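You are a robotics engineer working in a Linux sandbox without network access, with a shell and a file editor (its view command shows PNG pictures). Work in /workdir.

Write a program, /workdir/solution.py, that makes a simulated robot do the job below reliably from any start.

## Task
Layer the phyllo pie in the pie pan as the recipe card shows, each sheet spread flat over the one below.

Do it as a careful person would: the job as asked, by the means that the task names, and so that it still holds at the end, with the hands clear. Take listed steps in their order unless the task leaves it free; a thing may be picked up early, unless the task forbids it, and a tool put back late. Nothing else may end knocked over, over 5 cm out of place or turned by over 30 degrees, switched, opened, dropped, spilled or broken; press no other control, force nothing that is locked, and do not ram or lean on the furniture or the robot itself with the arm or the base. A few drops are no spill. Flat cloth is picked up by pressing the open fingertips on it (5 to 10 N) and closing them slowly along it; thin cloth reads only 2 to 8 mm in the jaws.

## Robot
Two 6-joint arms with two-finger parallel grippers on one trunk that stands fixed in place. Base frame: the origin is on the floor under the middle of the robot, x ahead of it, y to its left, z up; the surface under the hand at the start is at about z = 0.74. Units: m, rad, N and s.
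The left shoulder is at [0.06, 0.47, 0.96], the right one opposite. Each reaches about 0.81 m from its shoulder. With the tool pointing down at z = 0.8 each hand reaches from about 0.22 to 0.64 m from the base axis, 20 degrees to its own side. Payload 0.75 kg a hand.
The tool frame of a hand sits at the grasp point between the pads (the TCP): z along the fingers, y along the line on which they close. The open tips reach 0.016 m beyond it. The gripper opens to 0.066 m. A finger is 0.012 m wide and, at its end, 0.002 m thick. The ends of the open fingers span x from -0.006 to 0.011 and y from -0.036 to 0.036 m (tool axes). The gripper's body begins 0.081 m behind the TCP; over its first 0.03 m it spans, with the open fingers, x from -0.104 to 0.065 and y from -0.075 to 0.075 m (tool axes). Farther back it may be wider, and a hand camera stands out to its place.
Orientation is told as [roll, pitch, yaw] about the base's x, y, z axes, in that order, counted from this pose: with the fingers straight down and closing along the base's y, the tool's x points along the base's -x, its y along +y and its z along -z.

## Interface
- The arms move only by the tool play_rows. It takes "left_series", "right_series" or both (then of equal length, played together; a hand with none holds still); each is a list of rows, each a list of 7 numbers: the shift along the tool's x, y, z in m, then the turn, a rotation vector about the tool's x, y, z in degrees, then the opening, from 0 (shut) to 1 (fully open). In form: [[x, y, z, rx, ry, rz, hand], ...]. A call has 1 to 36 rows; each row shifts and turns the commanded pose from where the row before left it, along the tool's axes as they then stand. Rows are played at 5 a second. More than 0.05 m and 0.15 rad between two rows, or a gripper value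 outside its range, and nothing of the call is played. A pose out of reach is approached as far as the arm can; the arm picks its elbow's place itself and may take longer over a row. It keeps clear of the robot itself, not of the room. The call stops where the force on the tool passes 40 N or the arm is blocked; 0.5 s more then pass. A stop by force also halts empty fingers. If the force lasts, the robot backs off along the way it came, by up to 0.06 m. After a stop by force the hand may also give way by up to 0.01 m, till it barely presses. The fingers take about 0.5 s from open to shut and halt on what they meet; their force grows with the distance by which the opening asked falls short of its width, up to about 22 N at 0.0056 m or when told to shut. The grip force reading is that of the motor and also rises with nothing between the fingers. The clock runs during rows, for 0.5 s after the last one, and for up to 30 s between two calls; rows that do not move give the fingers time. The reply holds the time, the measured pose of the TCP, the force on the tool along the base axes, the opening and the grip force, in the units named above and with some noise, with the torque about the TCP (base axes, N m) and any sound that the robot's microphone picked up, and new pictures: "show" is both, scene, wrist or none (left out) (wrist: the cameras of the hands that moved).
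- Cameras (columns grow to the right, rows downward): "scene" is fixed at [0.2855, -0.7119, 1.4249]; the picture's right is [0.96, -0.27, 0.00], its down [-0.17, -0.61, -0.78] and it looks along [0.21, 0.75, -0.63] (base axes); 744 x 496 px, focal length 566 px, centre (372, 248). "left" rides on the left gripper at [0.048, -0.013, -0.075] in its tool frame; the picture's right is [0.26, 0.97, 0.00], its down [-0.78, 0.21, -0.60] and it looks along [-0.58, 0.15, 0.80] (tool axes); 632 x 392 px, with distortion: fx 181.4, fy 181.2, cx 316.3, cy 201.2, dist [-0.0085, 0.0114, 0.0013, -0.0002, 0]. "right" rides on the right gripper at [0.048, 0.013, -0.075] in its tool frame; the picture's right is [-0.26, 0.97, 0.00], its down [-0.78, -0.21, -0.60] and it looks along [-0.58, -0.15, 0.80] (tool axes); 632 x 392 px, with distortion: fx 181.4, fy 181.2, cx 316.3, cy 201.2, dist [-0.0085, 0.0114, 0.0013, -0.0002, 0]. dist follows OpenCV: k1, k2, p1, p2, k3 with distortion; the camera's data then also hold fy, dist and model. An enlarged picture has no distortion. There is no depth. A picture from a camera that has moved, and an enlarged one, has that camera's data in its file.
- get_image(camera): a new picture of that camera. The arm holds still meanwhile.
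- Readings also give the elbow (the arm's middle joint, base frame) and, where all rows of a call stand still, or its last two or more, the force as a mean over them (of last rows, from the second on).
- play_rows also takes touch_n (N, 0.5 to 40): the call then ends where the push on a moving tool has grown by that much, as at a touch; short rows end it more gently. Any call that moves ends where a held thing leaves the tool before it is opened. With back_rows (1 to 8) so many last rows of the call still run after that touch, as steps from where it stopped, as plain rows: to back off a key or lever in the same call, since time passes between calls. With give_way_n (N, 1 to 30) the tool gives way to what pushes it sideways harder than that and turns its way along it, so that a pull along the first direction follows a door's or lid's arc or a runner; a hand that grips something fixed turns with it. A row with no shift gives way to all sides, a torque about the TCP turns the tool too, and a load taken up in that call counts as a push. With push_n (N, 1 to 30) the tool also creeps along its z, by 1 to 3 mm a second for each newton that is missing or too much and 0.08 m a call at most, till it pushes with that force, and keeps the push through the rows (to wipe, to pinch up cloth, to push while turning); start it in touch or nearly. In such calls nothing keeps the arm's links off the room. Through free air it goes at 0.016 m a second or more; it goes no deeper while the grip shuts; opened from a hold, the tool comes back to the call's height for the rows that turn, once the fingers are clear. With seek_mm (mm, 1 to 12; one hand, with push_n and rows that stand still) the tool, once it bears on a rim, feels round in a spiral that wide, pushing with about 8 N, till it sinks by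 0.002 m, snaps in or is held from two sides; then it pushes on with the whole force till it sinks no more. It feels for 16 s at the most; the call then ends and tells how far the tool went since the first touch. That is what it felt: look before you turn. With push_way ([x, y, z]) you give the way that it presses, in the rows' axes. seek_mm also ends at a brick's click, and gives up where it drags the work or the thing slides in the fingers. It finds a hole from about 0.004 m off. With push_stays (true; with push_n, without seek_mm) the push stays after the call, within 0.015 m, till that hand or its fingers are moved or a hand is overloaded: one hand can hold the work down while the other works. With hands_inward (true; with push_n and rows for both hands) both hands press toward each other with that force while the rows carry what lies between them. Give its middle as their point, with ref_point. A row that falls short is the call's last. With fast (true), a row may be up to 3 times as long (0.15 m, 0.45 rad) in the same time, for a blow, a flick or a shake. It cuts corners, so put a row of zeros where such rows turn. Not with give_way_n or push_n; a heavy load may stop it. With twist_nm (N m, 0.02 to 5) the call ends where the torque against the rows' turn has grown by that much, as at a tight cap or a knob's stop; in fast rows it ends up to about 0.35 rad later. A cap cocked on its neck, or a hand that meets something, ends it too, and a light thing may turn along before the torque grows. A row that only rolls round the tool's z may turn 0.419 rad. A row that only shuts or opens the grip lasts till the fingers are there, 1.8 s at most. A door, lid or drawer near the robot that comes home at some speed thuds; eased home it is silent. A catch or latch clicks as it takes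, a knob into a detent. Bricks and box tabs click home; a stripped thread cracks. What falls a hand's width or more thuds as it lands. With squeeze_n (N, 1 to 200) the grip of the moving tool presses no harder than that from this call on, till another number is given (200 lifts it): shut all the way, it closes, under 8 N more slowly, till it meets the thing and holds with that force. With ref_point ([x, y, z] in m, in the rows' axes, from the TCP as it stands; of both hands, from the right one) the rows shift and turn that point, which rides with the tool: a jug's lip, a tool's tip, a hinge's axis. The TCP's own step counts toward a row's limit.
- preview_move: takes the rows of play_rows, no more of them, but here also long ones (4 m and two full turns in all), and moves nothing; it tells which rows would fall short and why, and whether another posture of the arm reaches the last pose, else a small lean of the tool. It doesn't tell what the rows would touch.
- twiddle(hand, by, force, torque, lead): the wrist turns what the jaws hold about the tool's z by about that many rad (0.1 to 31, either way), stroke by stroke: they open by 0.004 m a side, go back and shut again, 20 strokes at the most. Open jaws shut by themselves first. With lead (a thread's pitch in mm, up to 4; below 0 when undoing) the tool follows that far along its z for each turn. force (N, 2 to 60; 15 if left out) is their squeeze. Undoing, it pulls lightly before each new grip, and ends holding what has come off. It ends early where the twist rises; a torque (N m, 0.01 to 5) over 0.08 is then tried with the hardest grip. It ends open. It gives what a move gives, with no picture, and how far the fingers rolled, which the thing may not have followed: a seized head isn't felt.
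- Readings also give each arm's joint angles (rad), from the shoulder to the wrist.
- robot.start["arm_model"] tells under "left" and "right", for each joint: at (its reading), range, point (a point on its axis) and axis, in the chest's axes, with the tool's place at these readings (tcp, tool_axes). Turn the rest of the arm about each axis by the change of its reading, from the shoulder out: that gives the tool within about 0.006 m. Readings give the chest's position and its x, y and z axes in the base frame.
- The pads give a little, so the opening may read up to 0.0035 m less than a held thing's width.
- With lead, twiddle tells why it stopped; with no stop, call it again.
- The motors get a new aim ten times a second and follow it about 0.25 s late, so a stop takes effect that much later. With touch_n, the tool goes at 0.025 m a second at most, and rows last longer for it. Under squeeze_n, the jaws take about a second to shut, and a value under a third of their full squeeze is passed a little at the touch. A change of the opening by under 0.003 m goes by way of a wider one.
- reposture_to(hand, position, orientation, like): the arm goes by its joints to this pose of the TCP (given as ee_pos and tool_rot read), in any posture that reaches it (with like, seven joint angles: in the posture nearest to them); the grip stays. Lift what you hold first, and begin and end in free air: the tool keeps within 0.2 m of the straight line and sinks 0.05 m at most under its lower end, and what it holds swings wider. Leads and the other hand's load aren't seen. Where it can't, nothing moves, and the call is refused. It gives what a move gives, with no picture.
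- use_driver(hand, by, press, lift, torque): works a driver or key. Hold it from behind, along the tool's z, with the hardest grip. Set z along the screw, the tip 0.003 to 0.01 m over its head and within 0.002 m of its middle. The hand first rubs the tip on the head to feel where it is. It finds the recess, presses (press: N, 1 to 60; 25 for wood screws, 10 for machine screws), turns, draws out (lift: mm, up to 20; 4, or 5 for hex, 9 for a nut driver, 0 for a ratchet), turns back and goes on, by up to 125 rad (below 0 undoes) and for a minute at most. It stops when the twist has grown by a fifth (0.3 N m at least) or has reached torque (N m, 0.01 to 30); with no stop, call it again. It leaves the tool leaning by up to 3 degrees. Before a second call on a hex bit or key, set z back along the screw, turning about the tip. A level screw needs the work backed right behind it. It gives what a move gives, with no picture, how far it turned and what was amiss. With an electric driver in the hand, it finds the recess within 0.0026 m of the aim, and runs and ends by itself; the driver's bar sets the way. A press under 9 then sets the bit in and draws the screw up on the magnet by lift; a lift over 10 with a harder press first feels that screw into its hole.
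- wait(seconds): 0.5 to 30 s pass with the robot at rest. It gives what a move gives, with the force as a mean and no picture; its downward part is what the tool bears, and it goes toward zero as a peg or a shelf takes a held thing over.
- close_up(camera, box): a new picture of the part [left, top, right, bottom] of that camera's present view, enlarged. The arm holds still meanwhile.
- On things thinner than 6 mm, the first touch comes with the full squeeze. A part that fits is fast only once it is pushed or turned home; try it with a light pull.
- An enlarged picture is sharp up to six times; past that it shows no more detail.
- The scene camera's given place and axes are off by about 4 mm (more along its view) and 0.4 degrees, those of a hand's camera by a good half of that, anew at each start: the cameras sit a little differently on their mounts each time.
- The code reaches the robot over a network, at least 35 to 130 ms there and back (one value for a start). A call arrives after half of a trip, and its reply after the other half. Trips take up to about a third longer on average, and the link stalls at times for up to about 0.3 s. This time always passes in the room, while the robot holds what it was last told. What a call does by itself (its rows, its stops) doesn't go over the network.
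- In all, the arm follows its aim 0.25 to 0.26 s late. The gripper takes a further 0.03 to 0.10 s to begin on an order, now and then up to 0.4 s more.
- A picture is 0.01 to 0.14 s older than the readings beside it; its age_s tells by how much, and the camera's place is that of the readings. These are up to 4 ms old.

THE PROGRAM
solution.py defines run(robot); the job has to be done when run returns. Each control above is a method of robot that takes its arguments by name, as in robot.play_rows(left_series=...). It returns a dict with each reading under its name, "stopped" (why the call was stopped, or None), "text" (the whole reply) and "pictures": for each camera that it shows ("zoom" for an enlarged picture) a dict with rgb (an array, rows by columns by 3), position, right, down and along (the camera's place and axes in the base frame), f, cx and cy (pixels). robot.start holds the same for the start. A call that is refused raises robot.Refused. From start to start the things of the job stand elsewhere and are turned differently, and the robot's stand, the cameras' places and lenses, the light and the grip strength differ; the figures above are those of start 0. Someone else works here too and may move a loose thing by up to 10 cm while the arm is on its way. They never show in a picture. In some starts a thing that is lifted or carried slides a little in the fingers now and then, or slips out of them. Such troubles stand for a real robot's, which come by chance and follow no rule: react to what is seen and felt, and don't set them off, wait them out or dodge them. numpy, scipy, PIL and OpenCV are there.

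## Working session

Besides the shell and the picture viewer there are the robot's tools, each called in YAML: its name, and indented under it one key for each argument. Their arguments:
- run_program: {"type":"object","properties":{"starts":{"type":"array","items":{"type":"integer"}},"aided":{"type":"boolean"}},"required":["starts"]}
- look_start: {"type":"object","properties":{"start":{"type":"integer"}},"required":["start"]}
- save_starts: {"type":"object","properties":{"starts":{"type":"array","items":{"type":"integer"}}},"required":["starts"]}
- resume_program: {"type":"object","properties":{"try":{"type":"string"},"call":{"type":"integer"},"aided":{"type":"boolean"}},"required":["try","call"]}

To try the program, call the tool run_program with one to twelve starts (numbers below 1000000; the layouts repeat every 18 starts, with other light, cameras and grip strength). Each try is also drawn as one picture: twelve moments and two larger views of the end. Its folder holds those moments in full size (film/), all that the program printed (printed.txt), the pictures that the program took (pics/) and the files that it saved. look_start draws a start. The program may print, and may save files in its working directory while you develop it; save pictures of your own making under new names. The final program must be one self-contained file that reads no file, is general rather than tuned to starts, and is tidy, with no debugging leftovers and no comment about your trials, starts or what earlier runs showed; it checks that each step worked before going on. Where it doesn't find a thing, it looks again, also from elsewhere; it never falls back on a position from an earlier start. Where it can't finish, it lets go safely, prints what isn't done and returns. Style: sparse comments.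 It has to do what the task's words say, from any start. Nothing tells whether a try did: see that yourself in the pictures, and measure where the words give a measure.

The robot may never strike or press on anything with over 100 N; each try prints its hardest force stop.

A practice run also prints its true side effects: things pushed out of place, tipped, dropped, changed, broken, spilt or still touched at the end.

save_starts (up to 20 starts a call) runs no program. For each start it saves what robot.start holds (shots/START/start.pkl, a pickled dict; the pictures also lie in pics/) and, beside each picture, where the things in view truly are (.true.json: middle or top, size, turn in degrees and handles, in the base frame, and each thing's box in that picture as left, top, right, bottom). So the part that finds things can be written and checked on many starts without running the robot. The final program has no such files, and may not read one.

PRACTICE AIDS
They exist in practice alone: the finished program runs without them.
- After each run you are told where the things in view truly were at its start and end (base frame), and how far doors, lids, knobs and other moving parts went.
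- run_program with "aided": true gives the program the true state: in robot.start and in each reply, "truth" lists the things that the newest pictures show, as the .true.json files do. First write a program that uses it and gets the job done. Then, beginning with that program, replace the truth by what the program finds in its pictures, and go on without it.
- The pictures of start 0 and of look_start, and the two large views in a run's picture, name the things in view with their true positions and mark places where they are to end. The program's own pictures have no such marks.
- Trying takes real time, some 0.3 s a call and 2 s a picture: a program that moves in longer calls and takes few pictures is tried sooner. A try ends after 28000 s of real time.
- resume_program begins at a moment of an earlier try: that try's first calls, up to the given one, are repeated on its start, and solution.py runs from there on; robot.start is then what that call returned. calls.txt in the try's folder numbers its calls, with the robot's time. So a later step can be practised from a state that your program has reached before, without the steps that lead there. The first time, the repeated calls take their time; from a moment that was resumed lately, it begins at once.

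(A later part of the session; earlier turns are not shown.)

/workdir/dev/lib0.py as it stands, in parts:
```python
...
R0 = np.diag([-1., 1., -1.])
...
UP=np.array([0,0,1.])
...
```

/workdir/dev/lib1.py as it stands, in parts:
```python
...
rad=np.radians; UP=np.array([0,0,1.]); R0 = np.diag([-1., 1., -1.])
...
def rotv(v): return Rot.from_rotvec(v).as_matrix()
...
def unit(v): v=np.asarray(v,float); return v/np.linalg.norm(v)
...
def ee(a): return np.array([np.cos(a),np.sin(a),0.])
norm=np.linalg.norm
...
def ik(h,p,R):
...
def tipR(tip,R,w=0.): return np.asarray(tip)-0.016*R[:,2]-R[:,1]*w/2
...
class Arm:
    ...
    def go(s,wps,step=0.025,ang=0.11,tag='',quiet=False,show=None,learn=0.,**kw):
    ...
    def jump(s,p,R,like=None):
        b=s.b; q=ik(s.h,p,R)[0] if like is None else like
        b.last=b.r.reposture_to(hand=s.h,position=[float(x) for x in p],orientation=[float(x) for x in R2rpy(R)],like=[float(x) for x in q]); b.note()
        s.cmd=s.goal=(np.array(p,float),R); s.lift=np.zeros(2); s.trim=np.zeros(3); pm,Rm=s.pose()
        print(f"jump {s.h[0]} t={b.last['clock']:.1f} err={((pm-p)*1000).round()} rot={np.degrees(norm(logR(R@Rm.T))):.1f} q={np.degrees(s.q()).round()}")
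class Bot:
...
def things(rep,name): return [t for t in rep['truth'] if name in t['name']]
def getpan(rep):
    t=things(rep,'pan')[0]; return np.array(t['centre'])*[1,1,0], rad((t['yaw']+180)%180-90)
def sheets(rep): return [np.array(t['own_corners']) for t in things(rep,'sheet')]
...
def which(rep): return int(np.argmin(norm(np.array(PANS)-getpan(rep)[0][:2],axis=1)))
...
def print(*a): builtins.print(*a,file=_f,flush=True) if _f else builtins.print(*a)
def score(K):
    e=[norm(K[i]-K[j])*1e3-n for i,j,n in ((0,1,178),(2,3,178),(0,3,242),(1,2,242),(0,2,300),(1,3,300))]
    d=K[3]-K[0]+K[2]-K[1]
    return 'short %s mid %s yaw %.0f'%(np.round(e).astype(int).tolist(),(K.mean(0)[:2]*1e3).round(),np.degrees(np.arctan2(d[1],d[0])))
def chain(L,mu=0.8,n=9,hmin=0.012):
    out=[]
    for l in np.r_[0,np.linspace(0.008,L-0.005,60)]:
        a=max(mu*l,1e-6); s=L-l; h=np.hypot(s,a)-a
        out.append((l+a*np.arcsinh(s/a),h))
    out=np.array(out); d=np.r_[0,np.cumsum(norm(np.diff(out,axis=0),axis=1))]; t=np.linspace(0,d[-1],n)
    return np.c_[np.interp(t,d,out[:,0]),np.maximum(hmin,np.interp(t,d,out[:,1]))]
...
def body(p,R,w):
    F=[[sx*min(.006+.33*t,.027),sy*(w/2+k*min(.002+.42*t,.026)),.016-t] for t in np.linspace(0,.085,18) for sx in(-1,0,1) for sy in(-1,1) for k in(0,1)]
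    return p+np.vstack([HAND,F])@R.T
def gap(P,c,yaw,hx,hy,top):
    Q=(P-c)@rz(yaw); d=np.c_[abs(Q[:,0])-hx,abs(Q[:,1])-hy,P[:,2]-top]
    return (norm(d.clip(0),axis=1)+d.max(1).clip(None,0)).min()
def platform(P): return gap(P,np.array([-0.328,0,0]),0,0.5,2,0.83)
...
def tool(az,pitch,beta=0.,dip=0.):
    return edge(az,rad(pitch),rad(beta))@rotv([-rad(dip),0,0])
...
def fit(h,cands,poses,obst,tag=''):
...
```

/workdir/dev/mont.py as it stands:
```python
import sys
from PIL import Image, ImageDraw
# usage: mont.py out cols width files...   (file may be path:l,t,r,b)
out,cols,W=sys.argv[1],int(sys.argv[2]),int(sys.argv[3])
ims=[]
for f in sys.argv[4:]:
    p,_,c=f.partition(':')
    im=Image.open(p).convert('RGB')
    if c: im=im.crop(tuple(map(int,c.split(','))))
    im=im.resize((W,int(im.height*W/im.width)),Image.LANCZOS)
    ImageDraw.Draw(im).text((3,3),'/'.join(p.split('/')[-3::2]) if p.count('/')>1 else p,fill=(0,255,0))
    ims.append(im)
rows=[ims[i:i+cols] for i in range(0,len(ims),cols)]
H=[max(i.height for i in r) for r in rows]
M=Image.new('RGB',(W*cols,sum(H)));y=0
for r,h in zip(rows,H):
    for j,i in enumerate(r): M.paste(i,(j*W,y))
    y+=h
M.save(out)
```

```bash
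cd /workdir; cat > dev/lib2.py <<'EOF'
from scipy.optimize import least_squares
def limits(h,p,R):
    q,r=ik(h,p,R); q=np.degrees(q)
    return np.array([(r-0.592)/0.01,(q[1]-64)/4,(10-q[5])/10,(q[5]-115)/10,(abs(q[4])-130)/15,(abs(q[6])-160)/10])
def orient(h,tip,n,d,beta,R0,obst=None,w=0.,wb=1.,wn=1.,tag=None):
    n=unit(n); d=unit(d-n*(d@n)); t=np.cross(n,d); zd=np.cos(rad(beta))*d+np.sin(rad(beta))*t
    def res(x):
        R=rotv(x)@R0; p=tipR(tip,R,w)
        g=[-obst(body(p,R,max(w,0.02)))/0.005] if obst else []
        return np.r_[wn*(R[:,1]+n),wb*(R[:,2]@np.cross(n,zd)),0.05*x,2*np.r_[limits(h,p,R),g].clip(0)]
    s=least_squares(res,np.zeros(3),diff_step=None,max_nfev=40,x_scale=0.2); R=rotv(s.x)@R0
    if tag is not None: print('    ori',tag,'n off %.0f beta %.0f pitch %.0f viol %.1f'%(np.degrees(np.arccos(np.clip(-R[:,1]@n,-1,1))),np.degrees(np.arctan2(R[:,2]@t,R[:,2]@d)),-np.degrees(np.arcsin(R[2,2])),s.fun[7:].max()/2))
    return R
def slope(e,phi): return np.sin(rad(phi))*e+np.cos(rad(phi))*UP, np.cos(rad(phi))*e-np.sin(rad(phi))*UP
def corners(rep,pc,py,near):
    u=ee(py); v=np.cross(UP,u)
    t=min(things(rep,'sheet'),key=lambda t:norm(np.array(t['own_corners'])[0]-near[0])+norm(np.array(t['own_corners'])[1]-near[1])); k=np.array(t['own_corners'])-pc-0.744*UP
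    return np.c_[k@u,k@v,k[:,2]],t['lies_open']
def newest(rep,known):
    return max(things(rep,'sheet'),key=lambda t:min([norm(np.array(t['own_corners'])-k) for k in known]+[9]))
def showk(t,pc,py,tag):
    u=ee(py); v=np.cross(UP,u); k=np.array(t['own_corners'])-pc-0.744*UP; K=np.c_[k@u,k@v,k[:,2]]
    print('   ',tag,' '.join('%d,%d,%d'%tuple(r) for r in (K*1000).round()),'open',t['lies_open'],score(K) if tag=='END' else '')
EOF
cat > dev/e12.py <<'EOF'
def run(robot):
    b=Bot(robot); A=b.R; B=b.L; n=which(robot.start); pc,py=getpan(robot.start); pu=ee(py); pv=np.cross(UP,pu)
    mode,mu={0:('corner',0.15),9:('corner',0.6),2:('corner',0.3),8:('mid',0.1),3:('mid',0.1)}[n]
    b.L.jump(pc+0.26*pv-0.03*pu+0.97*UP,tool(rad(-80),35))
    b.last={**b.last,**robot.get_image(camera='scene')}
    K0=sorted(sheets(robot.start),key=lambda k:-k[0][1])
    room=lambda P:min(platform(P)-0.016,gap(P,pc,py,0.145,0.1125,0.764)-0.005,P[:,2].min()-0.743)
    room2=lambda P:min(platform(P)-0.018,(P[:,2]+0.02*(np.maximum(abs((P-pc)@pu)-0.125,abs((P-pc)@pv)-0.095)<0)).min()-0.768)
    for i in range(3):
        k=min(sheets(b.last),key=lambda k:norm(k[0]-K0[i][0])); d=k[3]-k[0]; y=np.arctan2(d[1],d[0]); K=k[0]*[1,1,0]; u=ee(y); v=np.cross(UP,u); W=0.066
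        known=[s for s in sheets(b.last) if norm(s-k)>1e-6]
        def tell(tag): showk(newest(b.last,known),pc,py,tag)
        def P(a,c,z,R,w=W): return tipR(K+a*u+c*v+z*UP,R,w)
        R1=fit('right',[(abs(ph-45)+0.4*abs(al+15),tool(y+rad(al),ph),(al,ph)) for al in (0,-15,-30,-45,-60) for ph in (45,50,55,60,65)],lambda R:[(P(-0.012,-0.012,0.752,R),W),(P(0.012,-0.017,0.752,R),W)],room,'scoop')
        ga,gc=(0.018,-0.018) if mode=='corner' else (0.022,-0.089)
        R3=fit('right',[(abs(ph-45)+abs(al-15),tool(y+rad(al),ph),(al,ph)) for al in (15,0,-15,-30) for ph in range(45,91,5)],lambda R:[(P(ga,gc,0.779,R),W),(P(ga,gc,0.785,R,0),0)],room,'hold')
        A.jump(P(-0.015,-0.012,0.86,R1),R1)
        A.go([(P(-0.012,-0.012,0.78,R1),R1,1),(P(-0.012,-0.012,0.752,R1),R1)],step=0.02,learn=0.7,quiet=True)
        A.go([(P(0.012,-0.014,0.752,R1),R1),(P(0.018,-0.016,0.778,R1),R1),(P(ga,gc,0.779,R3),R3),(P(ga,gc,0.785,R3,0),R3,0,5),(None,None,0,2)],step=0.008,tag='grip')
        T=K+ga*u+gc*v; off=np.arctan2(-0.089-gc,0.121-ga); e=ee(y+off); L=np.hypot(0.242-ga,(-0.178-gc) if mode=='corner' else 0)
        beta=np.degrees(np.arctan2(R3[:,2]@np.cross(UP,e),R3[:,2]@slope(e,45)[1])); print('  beta',round(beta))
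        ws=[]; R=R3
        for f,h,phi in ((0.05,0.05,35),(0.2,0.14,55),(0.4,0.22,70),(0.5,L+0.03,80)):
            tip=T+f*L*e+(0.77+h)*UP; R=orient('right',tip,*slope(e,phi),beta,R); ws.append((tipR(tip,R),R))
        A.go(ws,step=0.02,tag='lift'); tell('up')
        e=ee(py+off); end=pc+(ga-0.121)*pu+(gc+0.089)*pv; far=end+L*e; ws=[]
        tip=far+(0.744+L+0.04)*UP; R=orient('right',tip,*slope(e,80),beta,R,tag='hang')
        A.go([(tipR(tip,R),R),(None,None,None,4)],step=0.02,tag='carry'); b.last={**b.last,**robot.get_image(camera='left')}; tell('hang')
        path=chain(L,mu,9,0.022)
        for j,(X,h) in enumerate(path):
            tip=far-X*e+(0.744+h+0.004)*UP; R=orient('right',tip,*slope(e,80-50*(X/L)**3),beta,R,room2,wb=0.5,tag='lay' if j==8 else None); ws.append((tipR(tip,R),R))
            if j in (3,5,6,7,8):
                A.go(ws,step=0.015,quiet=j<8); ws=[]
                if j in (5,7): b.last={**b.last,**robot.get_image(camera='left')}
                tell('j%d h%.0f'%(j,h*1e3))
        z=A.goal[1][:,2]; zz=unit(z*[1,1,0])
        A.go([(tipR(tip,R,0.02),R,0.3,3),(tipR(tip-0.035*zz+0.01*UP,R,0.02),R),(tipR(tip-0.045*zz+0.12*UP,R,0.02),R)],step=0.012,quiet=True)
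        b.last={**b.last,**robot.get_image(camera='left')}; tell('END')
EOF
cat dev/lib1.py dev/lib2.py dev/e12.py > solution.py; python -c "import ast;ast.parse(open('solution.py').read())"
```

```text
(no output)
```

run_program:
  starts: [0,9,2,8]
  aided: true

```text
start 0: the program ran to its end; ended at 98 s after 47 calls; force stops 0; side effects: none; picture: runs/015_start0/film.png
truly, at the start (base frame, m): half phyllo sheet middle [0.427, -0.329, 0.77], its own corners [[0.341, -0.206, 0.763], [0.284, -0.375, 0.763], [0.513, -0.452, 0.77], [0.57, -0.283, 0.77]], 100% lying open; half phyllo sheet middle [0.438, -0.296, 0.77], its own corners [[0.352, -0.173, 0.762], [0.295, -0.342, 0.763], [0.524, -0.419, 0.771], [0.581, -0.25, 0.77]], 100% lying open; half phyllo sheet middle [0.449, -0.263, 0.77], its own corners [[0.363, -0.14, 0.762], [0.306, -0.309, 0.764], [0.536, -0.386, 0.771], [0.592, -0.217, 0.77]], 100% lying open; butter pat middle [0.549, 0.219, 0.753], turned -139.0 degrees; butter pat middle [0.591, 0.322, 0.749], turned 65.0 degrees; feta slice middle [0.332, 0.189, 0.745], turned 46.0 degrees; feta slice middle [0.307, 0.293, 0.745], turned -49.0 degrees; pie pan middle [0.462, -0.002, 0.752], turned -89.0 degrees; filling board middle [0.48, 0.271, 0.744], turned -65.0 degrees; dough board middle [0.457, -0.302, 0.755], turned -109.0 degrees
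truly, at the end (base frame, m): half phyllo sheet middle [0.438, -0.02, 0.752], its own corners [[0.336, 0.087, 0.765], [0.318, -0.088, 0.773], [0.541, -0.127, 0.767], [0.571, 0.046, 0.744]], 100% lying open; half phyllo sheet middle [0.443, -0.008, 0.748], its own corners [[0.33, 0.082, 0.767], [0.323, -0.093, 0.758], [0.56, -0.1, 0.761], [0.568, 0.076, 0.744]], 100% lying open; half phyllo sheet middle [0.422, -0.021, 0.748], its own corners [[0.339, 0.097, 0.762], [0.318, -0.074, 0.777], [0.532, -0.121, 0.766], [0.413, -0.056, 0.744]], 80% lying open; butter pat middle [0.549, 0.219, 0.753], turned -139.0 degrees; butter pat middle [0.591, 0.322, 0.749], turned 65.0 degrees; feta slice middle [0.332, 0.189, 0.745], turned 46.0 degrees; feta slice middle [0.307, 0.293, 0.745], turned -49.0 degrees; pie pan middle [0.462, -0.002, 0.752], turned -89.0 degrees; filling board middle [0.48, 0.271, 0.744], turned -65.0 degrees; dough board middle [0.457, -0.302, 0.755], turned -109.0 degrees

start 9: the program ran to its end; ended at 101 s after 47 calls; force stops 0; side effects: none; picture: runs/015_start9/film.png
truly, at the start (base frame, m): half phyllo sheet middle [0.419, -0.274, 0.77], its own corners [[0.321, -0.162, 0.763], [0.283, -0.336, 0.763], [0.519, -0.387, 0.77], [0.557, -0.213, 0.77]], 100% lying open; half phyllo sheet middle [0.427, -0.24, 0.77], its own corners [[0.328, -0.128, 0.762], [0.29, -0.302, 0.763], [0.527, -0.353, 0.771], [0.564, -0.179, 0.77]], 100% lying open; half phyllo sheet middle [0.434, -0.206, 0.77], its own corners [[0.336, -0.094, 0.762], [0.298, -0.267, 0.764], [0.534, -0.319, 0.771], [0.572, -0.145, 0.77]], 100% lying open; butter pat middle [0.422, 0.287, 0.753], turned 123.0 degrees; butter pat middle [0.341,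 0.454, 0.749], turned 131.0 degrees; feta slice middle [0.561, 0.405, 0.75], turned 12.0 degrees; feta slice middle [0.541, 0.29, 0.753], turned 178.0 degrees; pie pan middle [0.492, 0.047, 0.752], turned -89.0 degrees; filling board middle [0.45, 0.359, 0.744], turned -75.0 degrees; dough board middle [0.446, -0.244, 0.755], turned -102.0 degrees
truly, at the end (base frame, m): half phyllo sheet middle [0.489, 0.048, 0.751], its own corners [[0.372, 0.14, 0.748], [0.37, -0.033, 0.748], [0.612, -0.031, 0.745], [0.582, 0.034, 0.746]], 86% lying open; half phyllo sheet middle [0.482, 0.045, 0.746], its own corners [[0.36, 0.13, 0.755], [0.362, -0.046, 0.746], [0.605, -0.043, 0.745], [0.602, 0.135, 0.744]], 100% lying open; half phyllo sheet middle [0.492, 0.035, 0.745], its own corners [[0.367, 0.117, 0.751], [0.375, -0.059, 0.745], [0.617, -0.049, 0.744], [0.61, 0.129, 0.744]], 100% lying open; butter pat middle [0.422, 0.287, 0.753], turned 123.0 degrees; butter pat middle [0.341, 0.454, 0.749], turned 131.0 degrees; feta slice middle [0.561, 0.405, 0.75], turned 12.0 degrees; feta slice middle [0.541, 0.29, 0.753], turned 178.0 degrees; pie pan middle [0.492, 0.047, 0.752], turned -89.0 degrees; filling board middle [0.45, 0.359, 0.744], turned -75.0 degrees; dough board middle [0.446, -0.244, 0.755], turned -102.0 degrees; recipe card middle [0.759, -0.056, 0.873], turned -90.0 degrees

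start 2: the program ran to its end; ended at 99 s after 47 calls; force stops 0; side effects: none; picture: runs/015_start2/film.png
truly, at the start (base frame, m): half phyllo sheet middle [0.453, -0.386, 0.77], its own corners [[0.371, -0.26, 0.763], [0.309, -0.427, 0.763], [0.535, -0.512, 0.77], [0.598, -0.345, 0.77]], 100% lying open; half phyllo sheet middle [0.465, -0.353, 0.77], its own corners [[0.384, -0.228, 0.762], [0.321, -0.394, 0.763], [0.548, -0.479, 0.771], [0.61, -0.312, 0.77]], 100% lying open; half phyllo sheet middle [0.477, -0.32, 0.77], its own corners [[0.396, -0.195, 0.762], [0.333, -0.361, 0.764], [0.56, -0.446, 0.771], [0.622, -0.28, 0.77]], 100% lying open; butter pat middle [0.304, 0.285, 0.745], turned 121.0 degrees; butter pat middle [0.556, 0.135, 0.753], turned 13.0 degrees; feta slice middle [0.357, 0.146, 0.751], turned -82.0 degrees; feta slice middle [0.428, 0.342, 0.75], turned -125.0 degrees; pie pan middle [0.455, -0.034, 0.752], turned -90.0 degrees; filling board middle [0.489, 0.208, 0.744], turned -97.0 degrees; dough board middle [0.484, -0.36, 0.755], turned -111.0 degrees
truly, at the end (base frame, m): half phyllo sheet middle [0.451, -0.045, 0.746], its own corners [[0.329, 0.037, 0.764], [0.333, -0.138, 0.75], [0.575, -0.129, 0.744], [0.569, 0.048, 0.744]], 100% lying open; half phyllo sheet middle [0.45, -0.045, 0.745], its own corners [[0.336, 0.046, 0.762], [0.325, -0.127, 0.752], [0.567, -0.14, 0.744], [0.576, 0.038, 0.744]], 100% lying open; half phyllo sheet middle [0.443, -0.045, 0.745], its own corners [[0.327, 0.046, 0.76], [0.319, -0.126, 0.744], [0.562, -0.137, 0.744], [0.567, 0.041, 0.744]], 100% lying open; butter pat middle [0.304, 0.285, 0.745], turned 121.0 degrees; butter pat middle [0.556, 0.135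, 0.753], turned 13.0 degrees; feta slice middle [0.357, 0.146, 0.751], turned -82.0 degrees; feta slice middle [0.428, 0.342, 0.75], turned -125.0 degrees; pie pan middle [0.455, -0.034, 0.752], turned -90.0 degrees; filling board middle [0.489, 0.208, 0.744], turned -97.0 degrees

start 8: the program ran to its end; ended at 95 s after 47 calls; force stops 0; side effects: none; picture: runs/015_start8/film.png
truly, at the start (base frame, m): half phyllo sheet middle [0.522, -0.358, 0.77], its own corners [[0.407, -0.262, 0.763], [0.397, -0.44, 0.763], [0.639, -0.454, 0.77], [0.649, -0.276, 0.77]], 100% lying open; half phyllo sheet middle [0.524, -0.323, 0.77], its own corners [[0.41, -0.228, 0.762], [0.399, -0.405, 0.763], [0.641, -0.419, 0.771], [0.651, -0.241, 0.77]], 100% lying open; half phyllo sheet middle [0.526, -0.288, 0.77], its own corners [[0.411, -0.193, 0.762], [0.401, -0.37, 0.764], [0.643, -0.384, 0.771], [0.653, -0.206, 0.77]], 100% lying open; butter pat middle [0.358, 0.191, 0.75], turned -44.0 degrees; butter pat middle [0.405, 0.131, 0.753], turned -3.0 degrees; feta slice middle [0.404, 0.354, 0.75], turned 81.0 degrees; feta slice middle [0.526, 0.308, 0.753], turned -128.0 degrees; pie pan middle [0.506, -0.039, 0.752], turned -92.0 degrees; dough board middle [0.544, -0.324, 0.755], turned -93.0 degrees; filling board middle [0.469, 0.234, 0.744], turned -81.0 degrees
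truly, at the end (base frame, m): half phyllo sheet middle [0.448, -0.09, 0.769], its own corners [[0.462, 0.011, 0.801], [0.444, -0.144, 0.779], [0.428, -0.072, 0.757], [0.433, -0.127, 0.766]], 30% lying open; half phyllo sheet middle [0.408, 0.016, 0.768], its own corners [[0.386, -0.028, 0.767], [0.368, -0.052, 0.765], [0.387, 0.064, 0.796], [0.421, 0.062, 0.755]], 43% lying open; half phyllo sheet middle [0.311, -0.124, 0.762], its own corners [[0.215, -0.021, 0.734], [0.28, -0.093, 0.762], [0.364, -0.178, 0.828], [0.377, -0.169, 0.768]], 46% lying open; butter pat middle [0.358, 0.191, 0.75], turned -44.0 degrees; butter pat middle [0.405, 0.131, 0.753], turned -3.0 degrees; feta slice middle [0.404, 0.354, 0.75], turned 81.0 degrees; feta slice middle [0.526, 0.308, 0.753], turned -128.0 degrees; pie pan middle [0.506, -0.039, 0.752], turned -92.0 degrees; filling board middle [0.469, 0.234, 0.744], turned -81.0 degrees; dough board middle [0.544, -0.324, 0.755], turned -93.0 degrees; recipe card middle [0.816, -0.031, 0.873], turned -90.0 degrees
```

```bash
cd /workdir; for s in 0 9 2 8; do echo == $s; grep -v "fit \|^jump\| lift \|^lift\|^carry" runs/015_start$s/log.txt | cut -c1-170; done; ls runs/015_start9/pics | grep png | tr '\n' ' '
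```

```text
== 0
grip r t=10.3 p=[ 0.363 -0.162  0.794] err=[ 0.  0. -3.] rot=0.6 F=[0.8, 2.5, 0.8] w=0.0017 q=[-78.  41.  42.]
  beta 33
    up -5,-257,354 -116,-363,267 -43,-268,58 109,-230,142 open 0.12 
    ori hang n off 1 beta 35 pitch 54 viol 0.0
    hang 126,-76,335 130,-180,202 79,-92,41 219,-15,120 open 0.2 
    j3 h187 24,-4,209 39,-117,85 40,-81,16 -12,6,0 open 0.28 
    j5 h119 -38,38,135 -107,-108,60 62,-110,20 -12,-99,6 open 0.53 
    j6 h83 -68,58,98 -135,-86,20 67,-123,-4 -8,-103,2 open 0.65 
    j7 h44 -96,76,54 -141,-81,15 72,-123,-3 -13,-99,3 open 0.74 
    ori lay n off 21 beta 19 pitch 48 viol 0.0
 r t=29.4 p=[0.348 0.072 0.779] err=[ 1.  3. -3.] rot=0.4 F=[-2.4, -8.5, 1.1] w=0.0013 q=[-45.  69.  17.]
    j8 h22 -110,93,33 -156,-78,37 62,-127,9 -29,-85,2 open 0.75 
    END -115,96,11 -150,-74,33 61,-128,8 -37,-81,1 open 0.76 short [-3, -69, -48, -23, -15, -182] mid [-61. -47.] yaw -39
grip r t=42.0 p=[ 0.353 -0.196  0.795] err=[ 1. -0. -1.] rot=0.5 F=[0.8, 0.8, 2.1] w=0.0015 q=[-84.  40.  49.]
  beta 33
    up -21,-296,357 11,-387,232 -52,-334,61 62,-224,142 open 0.16 
    ori hang n off 1 beta 35 pitch 54 viol 0.0
    hang 122,-80,338 186,-141,211 101,-120,41 171,21,124 open 0.16 
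    j3 h187 23,-12,215 81,-76,85 127,-111,21 105,63,5 open 0.41 
    j5 h119 -43,34,139 -102,-116,63 127,-104,8 115,73,0 open 0.8 
    j6 h83 -72,54,100 -110,-109,40 130,-115,23 134,60,0 open 0.94 
    j7 h44 -102,71,57 -125,-101,18 117,-111,21 125,64,0 open 1.0 
    ori lay n off 21 beta 19 pitch 48 viol 0.0
 r t=61.6 p=[0.346 0.071 0.778] err=[-1.  2. -4.] rot=0.5 F=[-2.5, -7.8, 1.0] w=0.0015 q=[-45.  69.  18.]
    j8 h22 -114,90,35 -148,-85,34 91,-110,20 107,66,1 open 1.0 
    END -128,83,26 -144,-90,21 92,-110,20 109,66,0 open 1.0 short [-4, 0, -3, -5, -8, -2] mid [-17. -12.] yaw -5
grip r t=74.4 p=[ 0.342 -0.228  0.795] err=[ 1.  1. -1.] rot=0.4 F=[0.8, 1.7, 1.6] w=0.0016 q=[-91.  39.  56.]
  beta 33
    up -31,-333,359 -165,-384,257 -33,-378,62 32,-248,144 open 0.18 
    ori hang n off 1 beta 35 pitch 54 viol 0.0
    hang 123,-84,335 33,-187,223 146,-125,39 128,13,119 open 0.19 
    j3 h187 23,-12,214 -48,-146,119 105,-112,-4 152,10,13 open 0.57 
    j5 h119 -40,31,140 -101,-109,48 111,-110,-4 147,4,22 open 0.8 
    j6 h83 -73,55,101 -126,-90,12 100,-124,-4 133,12,0 open 0.9 
    j7 h44 -100,71,58 -138,-90,14 92,-143,8 123,27,0 open 0.97 
    ori lay n off 21 beta 19 pitch 48 viol 0.0
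 r t=94.1 p=[0.347 0.07  0.779] err=[-0.  1. -3.] rot=0.4 F=[-2.5, -9.0, 0.9] w=0.0016 q=[-45.  69.  18.]
    j8 h22 -114,89,37 -152,-83,32 72,-132,20 109,39,0 open 1.0 
    END -124,91,21 -145,-83,29 77,-126,23 110,46,0 open 1.0 short [-2, -1, -3, -16, -4, -12] mid [-21. -18.] yaw -11
== 9
grip r t=10.6 p=[ 0.341 -0.115  0.796] err=[ 2.  1. -0.] rot=0.4 F=[0.8, 2.1, 1.7] w=0.0016 q=[-76.  42.  39.]
  beta 33
    up -48,-259,366 -183,-300,261 -50,-280,66 74,-201,164 open 0.14 
    ori hang n off 6 beta 47 pitch 40 viol 0.0
    hang 129,-92,349 42,-162,212 147,-33,57 226,-109,137 open 0.22 
    j3 h199 24,-10,229 -95,-86,122 92,-91,0 128,73,26 open 0.34 
    j5 h130 -44,32,156 -87,-118,74 133,-96,0 114,80,0 open 0.78 
    j6 h91 -73,54,117 -107,-103,44 126,-101,0 120,77,0 open 0.89 
    j7 h48 -98,70,68 -119,-91,0 123,-104,0 128,74,0 open 0.99 
    ori lay n off 28 beta 35 pitch 50 viol 0.0
 r t=30.6 p=[0.379 0.114 0.781] err=[ 1.  1. -1.] rot=0.2 F=[-2.4, -10.5, 2.4] w=0.0016 q=[-41.  51.   8.]
    j8 h22 -108,82,48 -134,-84,1 108,-97,0 117,81,0 open 1.0 
    END -123,88,9 -131,-89,0 112,-98,0 118,80,0 open 1.0 short [-1, 0, 0, 1, 1, 1] mid [-6. -5.] yaw -2
grip r t=43.2 p=[ 0.332 -0.15   0.796] err=[ 1.  0. -0.] rot=0.4 F=[-0.1, -0.5, 1.6] w=0.0017 q=[-81.  40.  45.]
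  beta 33
    up -52,-289,365 -187,-348,266 -63,-317,66 35,-200,157 open 0.14 
    ori hang n off 6 beta 47 pitch 40 viol 0.0
    hang 126,-87,347 52,-180,215 134,-44,51 247,-31,150 open 0.2 
    j3 h199 21,-6,230 -86,-109,132 93,-88,1 101,85,23 open 0.36 
    j5 h130 -48,39,153 -86,-119,80 130,-90,0 101,85,0 open 0.78 
    j6 h91 -83,60,107 -110,-101,44 124,-103,0 118,75,1 open 0.91 
    j7 h48 -98,71,67 -118,-93,1 125,-102,0 127,76,0 open 0.99 
    ori lay n off 28 beta 35 pitch 50 viol 0.0
 r t=63.5 p=[0.379 0.114 0.781] err=[ 1.  1. -1.] rot=0.4 F=[-3.0, -9.6, 2.1] w=0.0017 q=[-41.  51.   7.]
    j8 h22 -109,83,47 -133,-84,1 109,-96,1 116,82,0 open 1.0 
    END -122,71,7 -119,-105,0 124,-100,0 120,78,0 open 1.0 short [-2, 0, 0, 1, 0, 1] mid [  1. -14.] yaw 1
grip r t=76.2 p=[ 0.324 -0.184  0.796] err=[ 1.  0. -1.] rot=0.2 F=[0.0, 0.4, 1.4] w=0.0016 q=[-88.  39.  53.]
  beta 33
    up -61,-319,361 -197,-379,267 -76,-359,63 17,-232,148 open 0.14 
    ori hang n off 6 beta 47 pitch 40 viol 0.0
    hang 128,-87,344 35,-164,215 193,-86,50 88,7,138 open 0.21 
    j3 h199 5,-2,219 -34,-148,146 131,-111,-4 96,-29,1 open 0.49 
    j5 h130 -60,37,139 -80,-121,88 131,-131,-2 102,-58,1 open 0.68 
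    j6 h91 -85,55,95 -105,-104,56 119,-136,22 88,-64,3 open 0.75 
    j7 h48 -105,68,48 -121,-92,7 120,-108,11 95,-46,2 open 0.81 
    ori lay n off 28 beta 35 pitch 50 viol 0.0
 r t=96.8 p=[0.38  0.114 0.781] err=[ 2.  1. -1.] rot=0.2 F=[-2.7, -8.9, 2.4] w=0.0016 q=[-41.  51.   7.]
    j8 h22 -119,75,30 -119,-87,12 121,-62,1 102,-9,7 open 0.72 
    END -118,95,4 -123,-78,4 119,-80,1 90,-15,2 open 0.86 short [-5, -106, -7, 0, -5, -78] mid [ -8. -19.] yaw -14
== 2
grip r t=10.4 p=[ 0.397 -0.218  0.794] err=[ 2. -1. -2.] rot=0.5 F=[-0.4, -0.4, 1.1] w=0.0014 q=[-88.  37.  47.]
  beta 33
    up 30,-292,360 -81,-258,245 33,-352,66 106,-212,146 open 0.2 
    ori hang n off 0 beta 33 pitch 56 viol 0.0
    hang 123,-85,337 3,-107,224 140,-138,42 154,20,123 open 0.19 
    j3 h193 16,-11,220 -33,-24,65 170,-128,-4 140,45,22 open 0.48 
    j5 h125 -47,32,146 -37,-18,0 178,-73,-4 114,85,0 open 0.63 
    j6 h87 -79,56,110 -35,-17,0 165,-56,4 109,106,0 open 0.74 
    j7 h46 -107,76,63 -91,-73,0 146,-66,21 114,103,0 open 0.9 
    ori lay n off 18 beta 11 pitch 47 viol 0.0
 r t=29.9 p=[0.343 0.043 0.777] err=[ 2.  3. -5.] rot=0.4 F=[-2.1, -7.9, 2.2] w=0.0014 q=[-45.  76.  21.]
    j8 h22 -111,92,40 -130,-66,0 108,-95,0 106,83,0 open 0.95 
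    END -126,78,19 -129,-90,0 111,-100,0 113,78,0 open 1.0 short [-9, 0, -2, -2, -3, -5] mid [-8. -8.] yaw -1
grip r t=42.7 p=[ 0.384 -0.249  0.797] err=[1. 1. 1.] rot=0.5 F=[0.5, -0.6, 1.7] w=0.001 q=[-94.  36.  54.]
  beta 33
    up 12,-328,352 -118,-351,237 28,-372,55 62,-222,145 open 0.19 
    ori hang n off 0 beta 33 pitch 56 viol 0.0
    hang 120,-89,333 11,-92,203 146,-125,36 142,29,125 open 0.18 
    j3 h193 17,-20,213 -23,-33,49 157,-123,-4 144,51,21 open 0.48 
    j5 h125 -49,24,143 -49,-68,1 147,-108,-4 146,65,20 open 0.75 
    j6 h87 -77,48,106 -69,-85,1 163,-83,4 127,86,0 open 0.84 
    j7 h46 -103,65,60 -89,-97,2 152,-81,20 124,91,0 open 0.95 
    ori lay n off 18 beta 11 pitch 47 viol 0.0
 r t=62.1 p=[0.343 0.043 0.779] err=[ 2.  2. -3.] rot=0.4 F=[-2.4, -8.5, 1.4] w=0.0009 q=[-45.  77.  20.]
    j8 h22 -111,80,40 -125,-87,7 117,-100,0 113,78,1 open 0.98 
    END -116,78,20 -128,-92,10 113,-106,0 122,71,0 open 1.0 short [-7, -1, -3, 0, -6, -1] mid [ -2. -12.] yaw -3
grip r t=75.2 p=[ 0.372 -0.281  0.797] err=[1. 1. 1.] rot=0.4 F=[0.8, 0.6, 2.6] w=0.0012 q=[-103.   36.   61.]
  beta 33
    up -4,-369,349 -134,-371,232 20,-385,52 146,-327,163 open 0.17 
    ori hang n off 0 beta 33 pitch 56 viol 0.0
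    hang 118,-97,330 19,-173,204 178,-112,37 126,25,128 open 0.21 
    j3 h193 9,-23,208 -21,-153,91 191,-122,-4 141,47,22 open 0.61 
    j5 h125 -51,17,138 -68,-123,29 170,-123,4 151,54,19 open 0.87 
    j6 h87 -79,39,101 -83,-108,19 159,-110,14 140,67,18 open 0.93 
    j7 h46 -103,58,59 -89,-105,2 150,-88,20 126,85,0 open 0.98 
    ori lay n off 18 beta 11 pitch 47 viol 0.0
 r t=95.2 p=[0.342 0.043 0.778] err=[ 0.  2. -3.] rot=0.3 F=[-2.1, -8.2, 2.3] w=0.0012 q=[-45.  76.  21.]
    j8 h22 -115,73,41 -108,-104,38 124,-91,0 111,87,0 open 0.98 
    END -126,71,20 -122,-104,6 120,-95,0 114,82,0 open 1.0 short [-2, -1, -1, 0, -3, 1] mid [ -4. -12.] yaw 2
== 8
grip r t=11.7 p=[ 0.418 -0.282  0.796] err=[ 1.  1. -0.] rot=0.4 F=[1.4, 0.1, 2.9] w=0.0018 q=[-108.   32.   57.]
  beta 0
    up 34,-170,299 29,-346,288 59,-331,48 45,-156,58 open 0.14 
    ori hang n off 27 beta 27 pitch 45 viol 0.0
    hang 79,62,289 107,-83,213 184,0,22 25,63,53 open 0.22 
    j3 h147 41,37,188 0,-87,132 -45,35,24 16,-59,64 open 0.27 
    j5 h93 -20,64,107 -78,-71,62 -103,-41,34 1,-79,21 open 0.32 
    j6 h65 -73,67,52 -62,-95,71 -105,-84,37 -10,-87,21 open 0.29 
    j7 h35 -129,59,27 -60,-80,72 -118,-96,51 -27,-84,37 open 0.34 
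    ori lay n off 11 beta 0 pitch 41 viol 0.0
 r t=28.7 p=[ 0.395 -0.034  0.777] err=[-0.  2. -3.] rot=0.6 F=[0.0, 0.7, 1.2] w=0.0018 q=[-66.  50.  26.]
    j8 h22 -142,52,18 -68,-66,71 -122,-105,76 -30,-105,56 open 0.38 
    END -145,64,18 5,30,1 -91,-83,48 -18,-89,47 open 0.52 short [-23, -105, -41, -86, -140, -171] mid [-62. -19.] yaw -83
grip r t=41.9 p=[ 0.415 -0.319  0.794] err=[ 0. -0. -2.] rot=0.6 F=[0.7, 0.0, 1.8] w=0.0017 q=[-120.   32.   64.]
  beta 0
    up 36,-202,299 -2,-365,280 61,-360,46 24,-190,56 open 0.14 
    ori hang n off 27 beta 27 pitch 45 viol 0.0
    hang 77,63,293 103,-80,214 181,6,24 22,63,56 open 0.21 
    j3 h147 64,-19,173 -28,-66,131 -14,30,59 39,28,6 open 0.24 
    j5 h93 -33,-26,126 -42,-76,66 -112,79,30 -64,34,29 open 0.28 
    j6 h65 -71,-28,96 -65,-64,31 -106,87,65 -73,47,22 open 0.33 
    j7 h35 -108,-21,62 -85,-62,11 -109,107,56 -103,46,0 open 0.34 
    ori lay n off 11 beta 0 pitch 41 viol 0.0
 r t=59.1 p=[ 0.4   -0.036  0.781] err=[ 5. -1.  0.] rot=0.7 F=[0.6, -0.1, 2.7] w=0.0017 q=[-66.  49.  25.]
    j8 h22 -121,-26,54 -89,-58,17 -109,113,55 -111,49,0 open 0.33 
    END -90,-34,49 -80,-64,7 -105,82,59 -109,55,0 open 0.4 short [-126, -113, -138, -85, -182, -177] mid [-96.  10.] yaw 101
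grip r t=72.5 p=[ 0.415 -0.352  0.799] err=[1. 1. 1.] rot=0.3 F=[0.2, -0.2, 0.6] w=0.0015 q=[-121.   23.   59.]
  beta 0
    up 28,-254,306 30,-425,269 39,-380,34 30,-206,68 open 0.09 
    ori hang n off 27 beta 27 pitch 45 viol 0.0
    hang 70,25,294 97,-65,179 192,21,20 18,25,56 open 0.19 
    j3 h147 -5,55,175 -27,-64,95 -3,-2,72 -3,-22,10 open 0.24 
    j5 h93 -169,50,71 -147,-46,59 -34,-140,73 -76,-138,18 open 0.37 
    j6 h65 -190,41,76 -155,-49,65 -36,-147,78 -87,-137,2 open 0.39 
    j7 h35 -272,20,-13 -215,-57,18 -138,-156,88 -126,-142,23 open 0.46 
    ori lay n off 11 beta 0 pitch 41 viol 0.0
 r t=90.4 p=[ 0.398 -0.036  0.78 ] err=[ 3. -1. -1.] rot=0.6 F=[1.4, 0.4, 2.5] w=0.0015 q=[-67.  49.  26.]
    j8 h22 -290,9,-8 -224,-62,18 -137,-147,86 -124,-134,25 open 0.46 
    END -291,8,-10 -224,-62,18 -137,-144,84 -124,-134,24 open 0.46 short [-77, -116, -20, -105, -64, -177] mid [-194.  -83.] yaw -41
000_left.png 000_right.png 000_scene.png 002_scene.png 010_left.png 014_left.png 018_left.png 022_left.png 030_left.png 034_left.png 038_left.png 042_left.png 050_left.png 054_left.png 058_left.png 062_left.png 
```

```bash
cd /workdir; d=runs/015_start9/pics; e=runs/015_start0/pics; c=:100,0,560,300; python dev/mont.py /tmp/m.png 4 460 $d/010_left.png$c $d/014_left.png$c $d/018_left.png$c $d/022_left.png$c $d/050_left.png$c $d/054_left.png$c $d/058_left.png$c $d/062_left.png$c $e/010_left.png$c $e/014_left.png$c $e/018_left.png$c $e/022_left.png$c
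```

```text
(no output)
```

View /tmp/m.png

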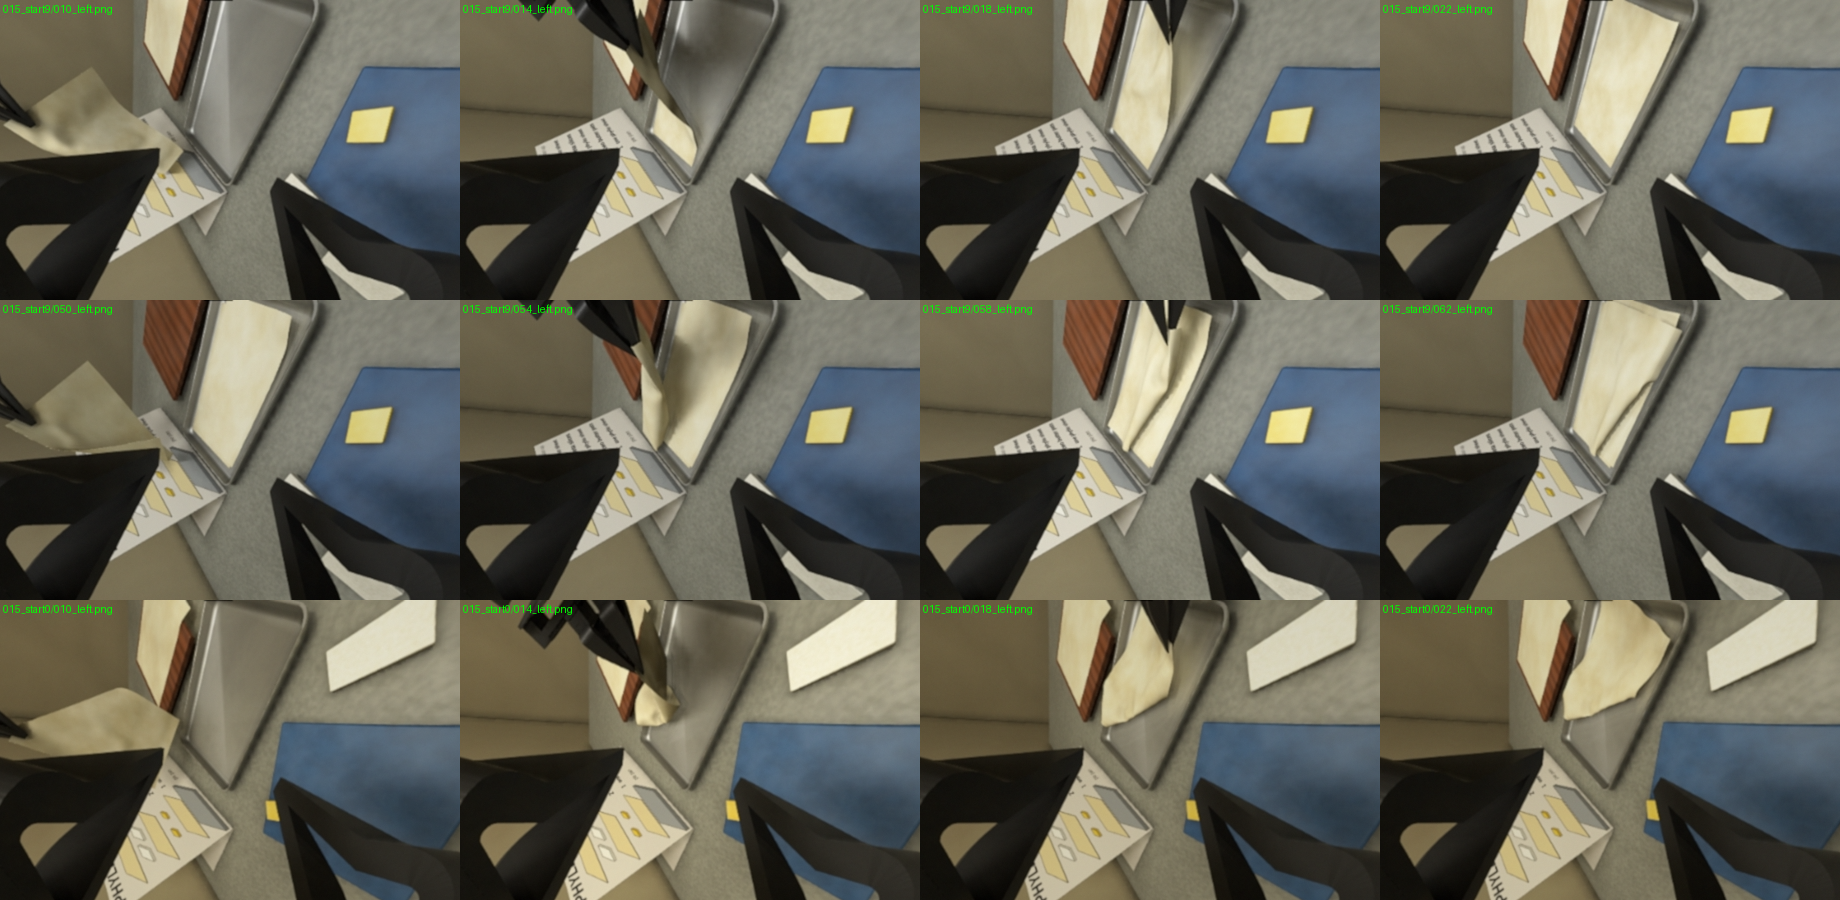

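```bash
cd /workdir; cat >> dev/lib2.py <<'EOF'
def psi(t,e):
    k=np.array(t['own_corners']); s=np.cross(UP,e); D=k[3]-k[0]; B=k[1]-k[0]; C=k[2]-k[0]
    return 'D%4.0f/%3.0f B%4.0f/%3.0f C%4.0f,%4.0f'%(np.degrees(np.arctan2(D@e,D@s)),norm(D[:2])*1e3,np.degrees(np.arctan2(B@e,-B@s)),norm(B[:2])*1e3,C@e*1e3,C@s*1e3)
EOF
cat > dev/e13.py <<'EOF'
def run(robot):
    b=Bot(robot); A=b.R; B=b.L; n=which(robot.start); pc,py=getpan(robot.start); pu=ee(py); pv=np.cross(UP,pu)
    b.L.jump(pc+0.26*pv-0.03*pu+0.97*UP,tool(rad(-80),35))
    b.last={**b.last,**robot.get_image(camera='scene')}
    K0=sorted(sheets(robot.start),key=lambda k:-k[0][1])
    room=lambda P:min(platform(P)-0.016,gap(P,pc,py,0.145,0.1125,0.764)-0.005,P[:,2].min()-0.743)
    for i in range(1):
        k=min(sheets(b.last),key=lambda k:norm(k[0]-K0[i][0])); d=k[3]-k[0]; y=np.arctan2(d[1],d[0]); K=k[0]*[1,1,0]; u=ee(y); v=np.cross(UP,u); W=0.066
        known=[s for s in sheets(b.last) if norm(s-k)>1e-6]
        def P(a,c,z,R,w=W): return tipR(K+a*u+c*v+z*UP,R,w)
        R1=fit('right',[(abs(ph-45)+0.4*abs(al+15),tool(y+rad(al),ph),(al,ph)) for al in (0,-15,-30,-45,-60) for ph in (45,50,55,60,65)],lambda R:[(P(-0.012,-0.012,0.752,R),W),(P(0.012,-0.017,0.752,R),W)],room,'scoop')
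        ga,gc={0:(0.018,-0.018),9:(0.018,-0.018),2:(0.028,-0.024),8:(0.028,-0.024)}[n]; a0={0:15,9:-15,2:15,8:-15}[n]
        R3=fit('right',[(abs(ph-45)+abs(al-a0),tool(y+rad(al),ph),(al,ph)) for al in (15,0,-15,-30) for ph in range(45,91,5)],lambda R:[(P(ga,gc,0.779,R),W),(P(ga,gc,0.785,R,0),0)],room,'hold')
        A.jump(P(-0.015,-0.012,0.86,R1),R1)
        A.go([(P(-0.012,-0.012,0.78,R1),R1,1),(P(-0.012,-0.012,0.752,R1),R1)],step=0.02,learn=0.7,quiet=True)
        A.go([(P(0.012,-0.014,0.752,R1),R1),(P(0.018,-0.016,0.778,R1),R1),(P(ga,gc,0.779,R3),R3),(P(ga,gc,0.785,R3,0),R3,0,5),(None,None,0,2)],step=0.008,tag='grip')
        T=K+ga*u+gc*v; off=np.arctan2(-0.089-gc,0.121-ga); e=ee(y+off); L=np.hypot(0.242-ga,(-0.178-gc))
        beta=np.degrees(np.arctan2(R3[:,2]@np.cross(UP,e),R3[:,2]@slope(e,45)[1])); print('  beta',round(beta))
        R=R3
        for X,h in chain(L,0.2,8,0.03)[::-1][1:]:
            tip=T+(L-X)*e+(0.772+h)*UP; R=orient('right',tip,*slope(e,80-40*(X/L)**2),beta,R)
            A.go([(tipR(tip,R),R)],step=0.012,quiet=True); print('h%.0f'%(h*1e3),psi(newest(b.last,known),e))
        tip=tip+0.04*UP
        for phi in (80,100,120,60):
            R=orient('right',tip,*slope(e,phi),beta,R,tag=phi); A.go([(tipR(tip,R),R)],step=0.006,ang=0.04,quiet=True)
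            for j in range(8 if phi==80 else 5):
                print('  t%.1f'%b.last['clock'],psi(newest(b.last,known),e)); b.last=robot.wait(seconds=0.5 if j<7 else 4)
            print('  t%.1f'%b.last['clock'],psi(newest(b.last,known),e))
            b.last={**b.last,**robot.get_image(camera='left')}
EOF
cat dev/lib1.py dev/lib2.py dev/e13.py > solution.py
```

```text
(no output)
```

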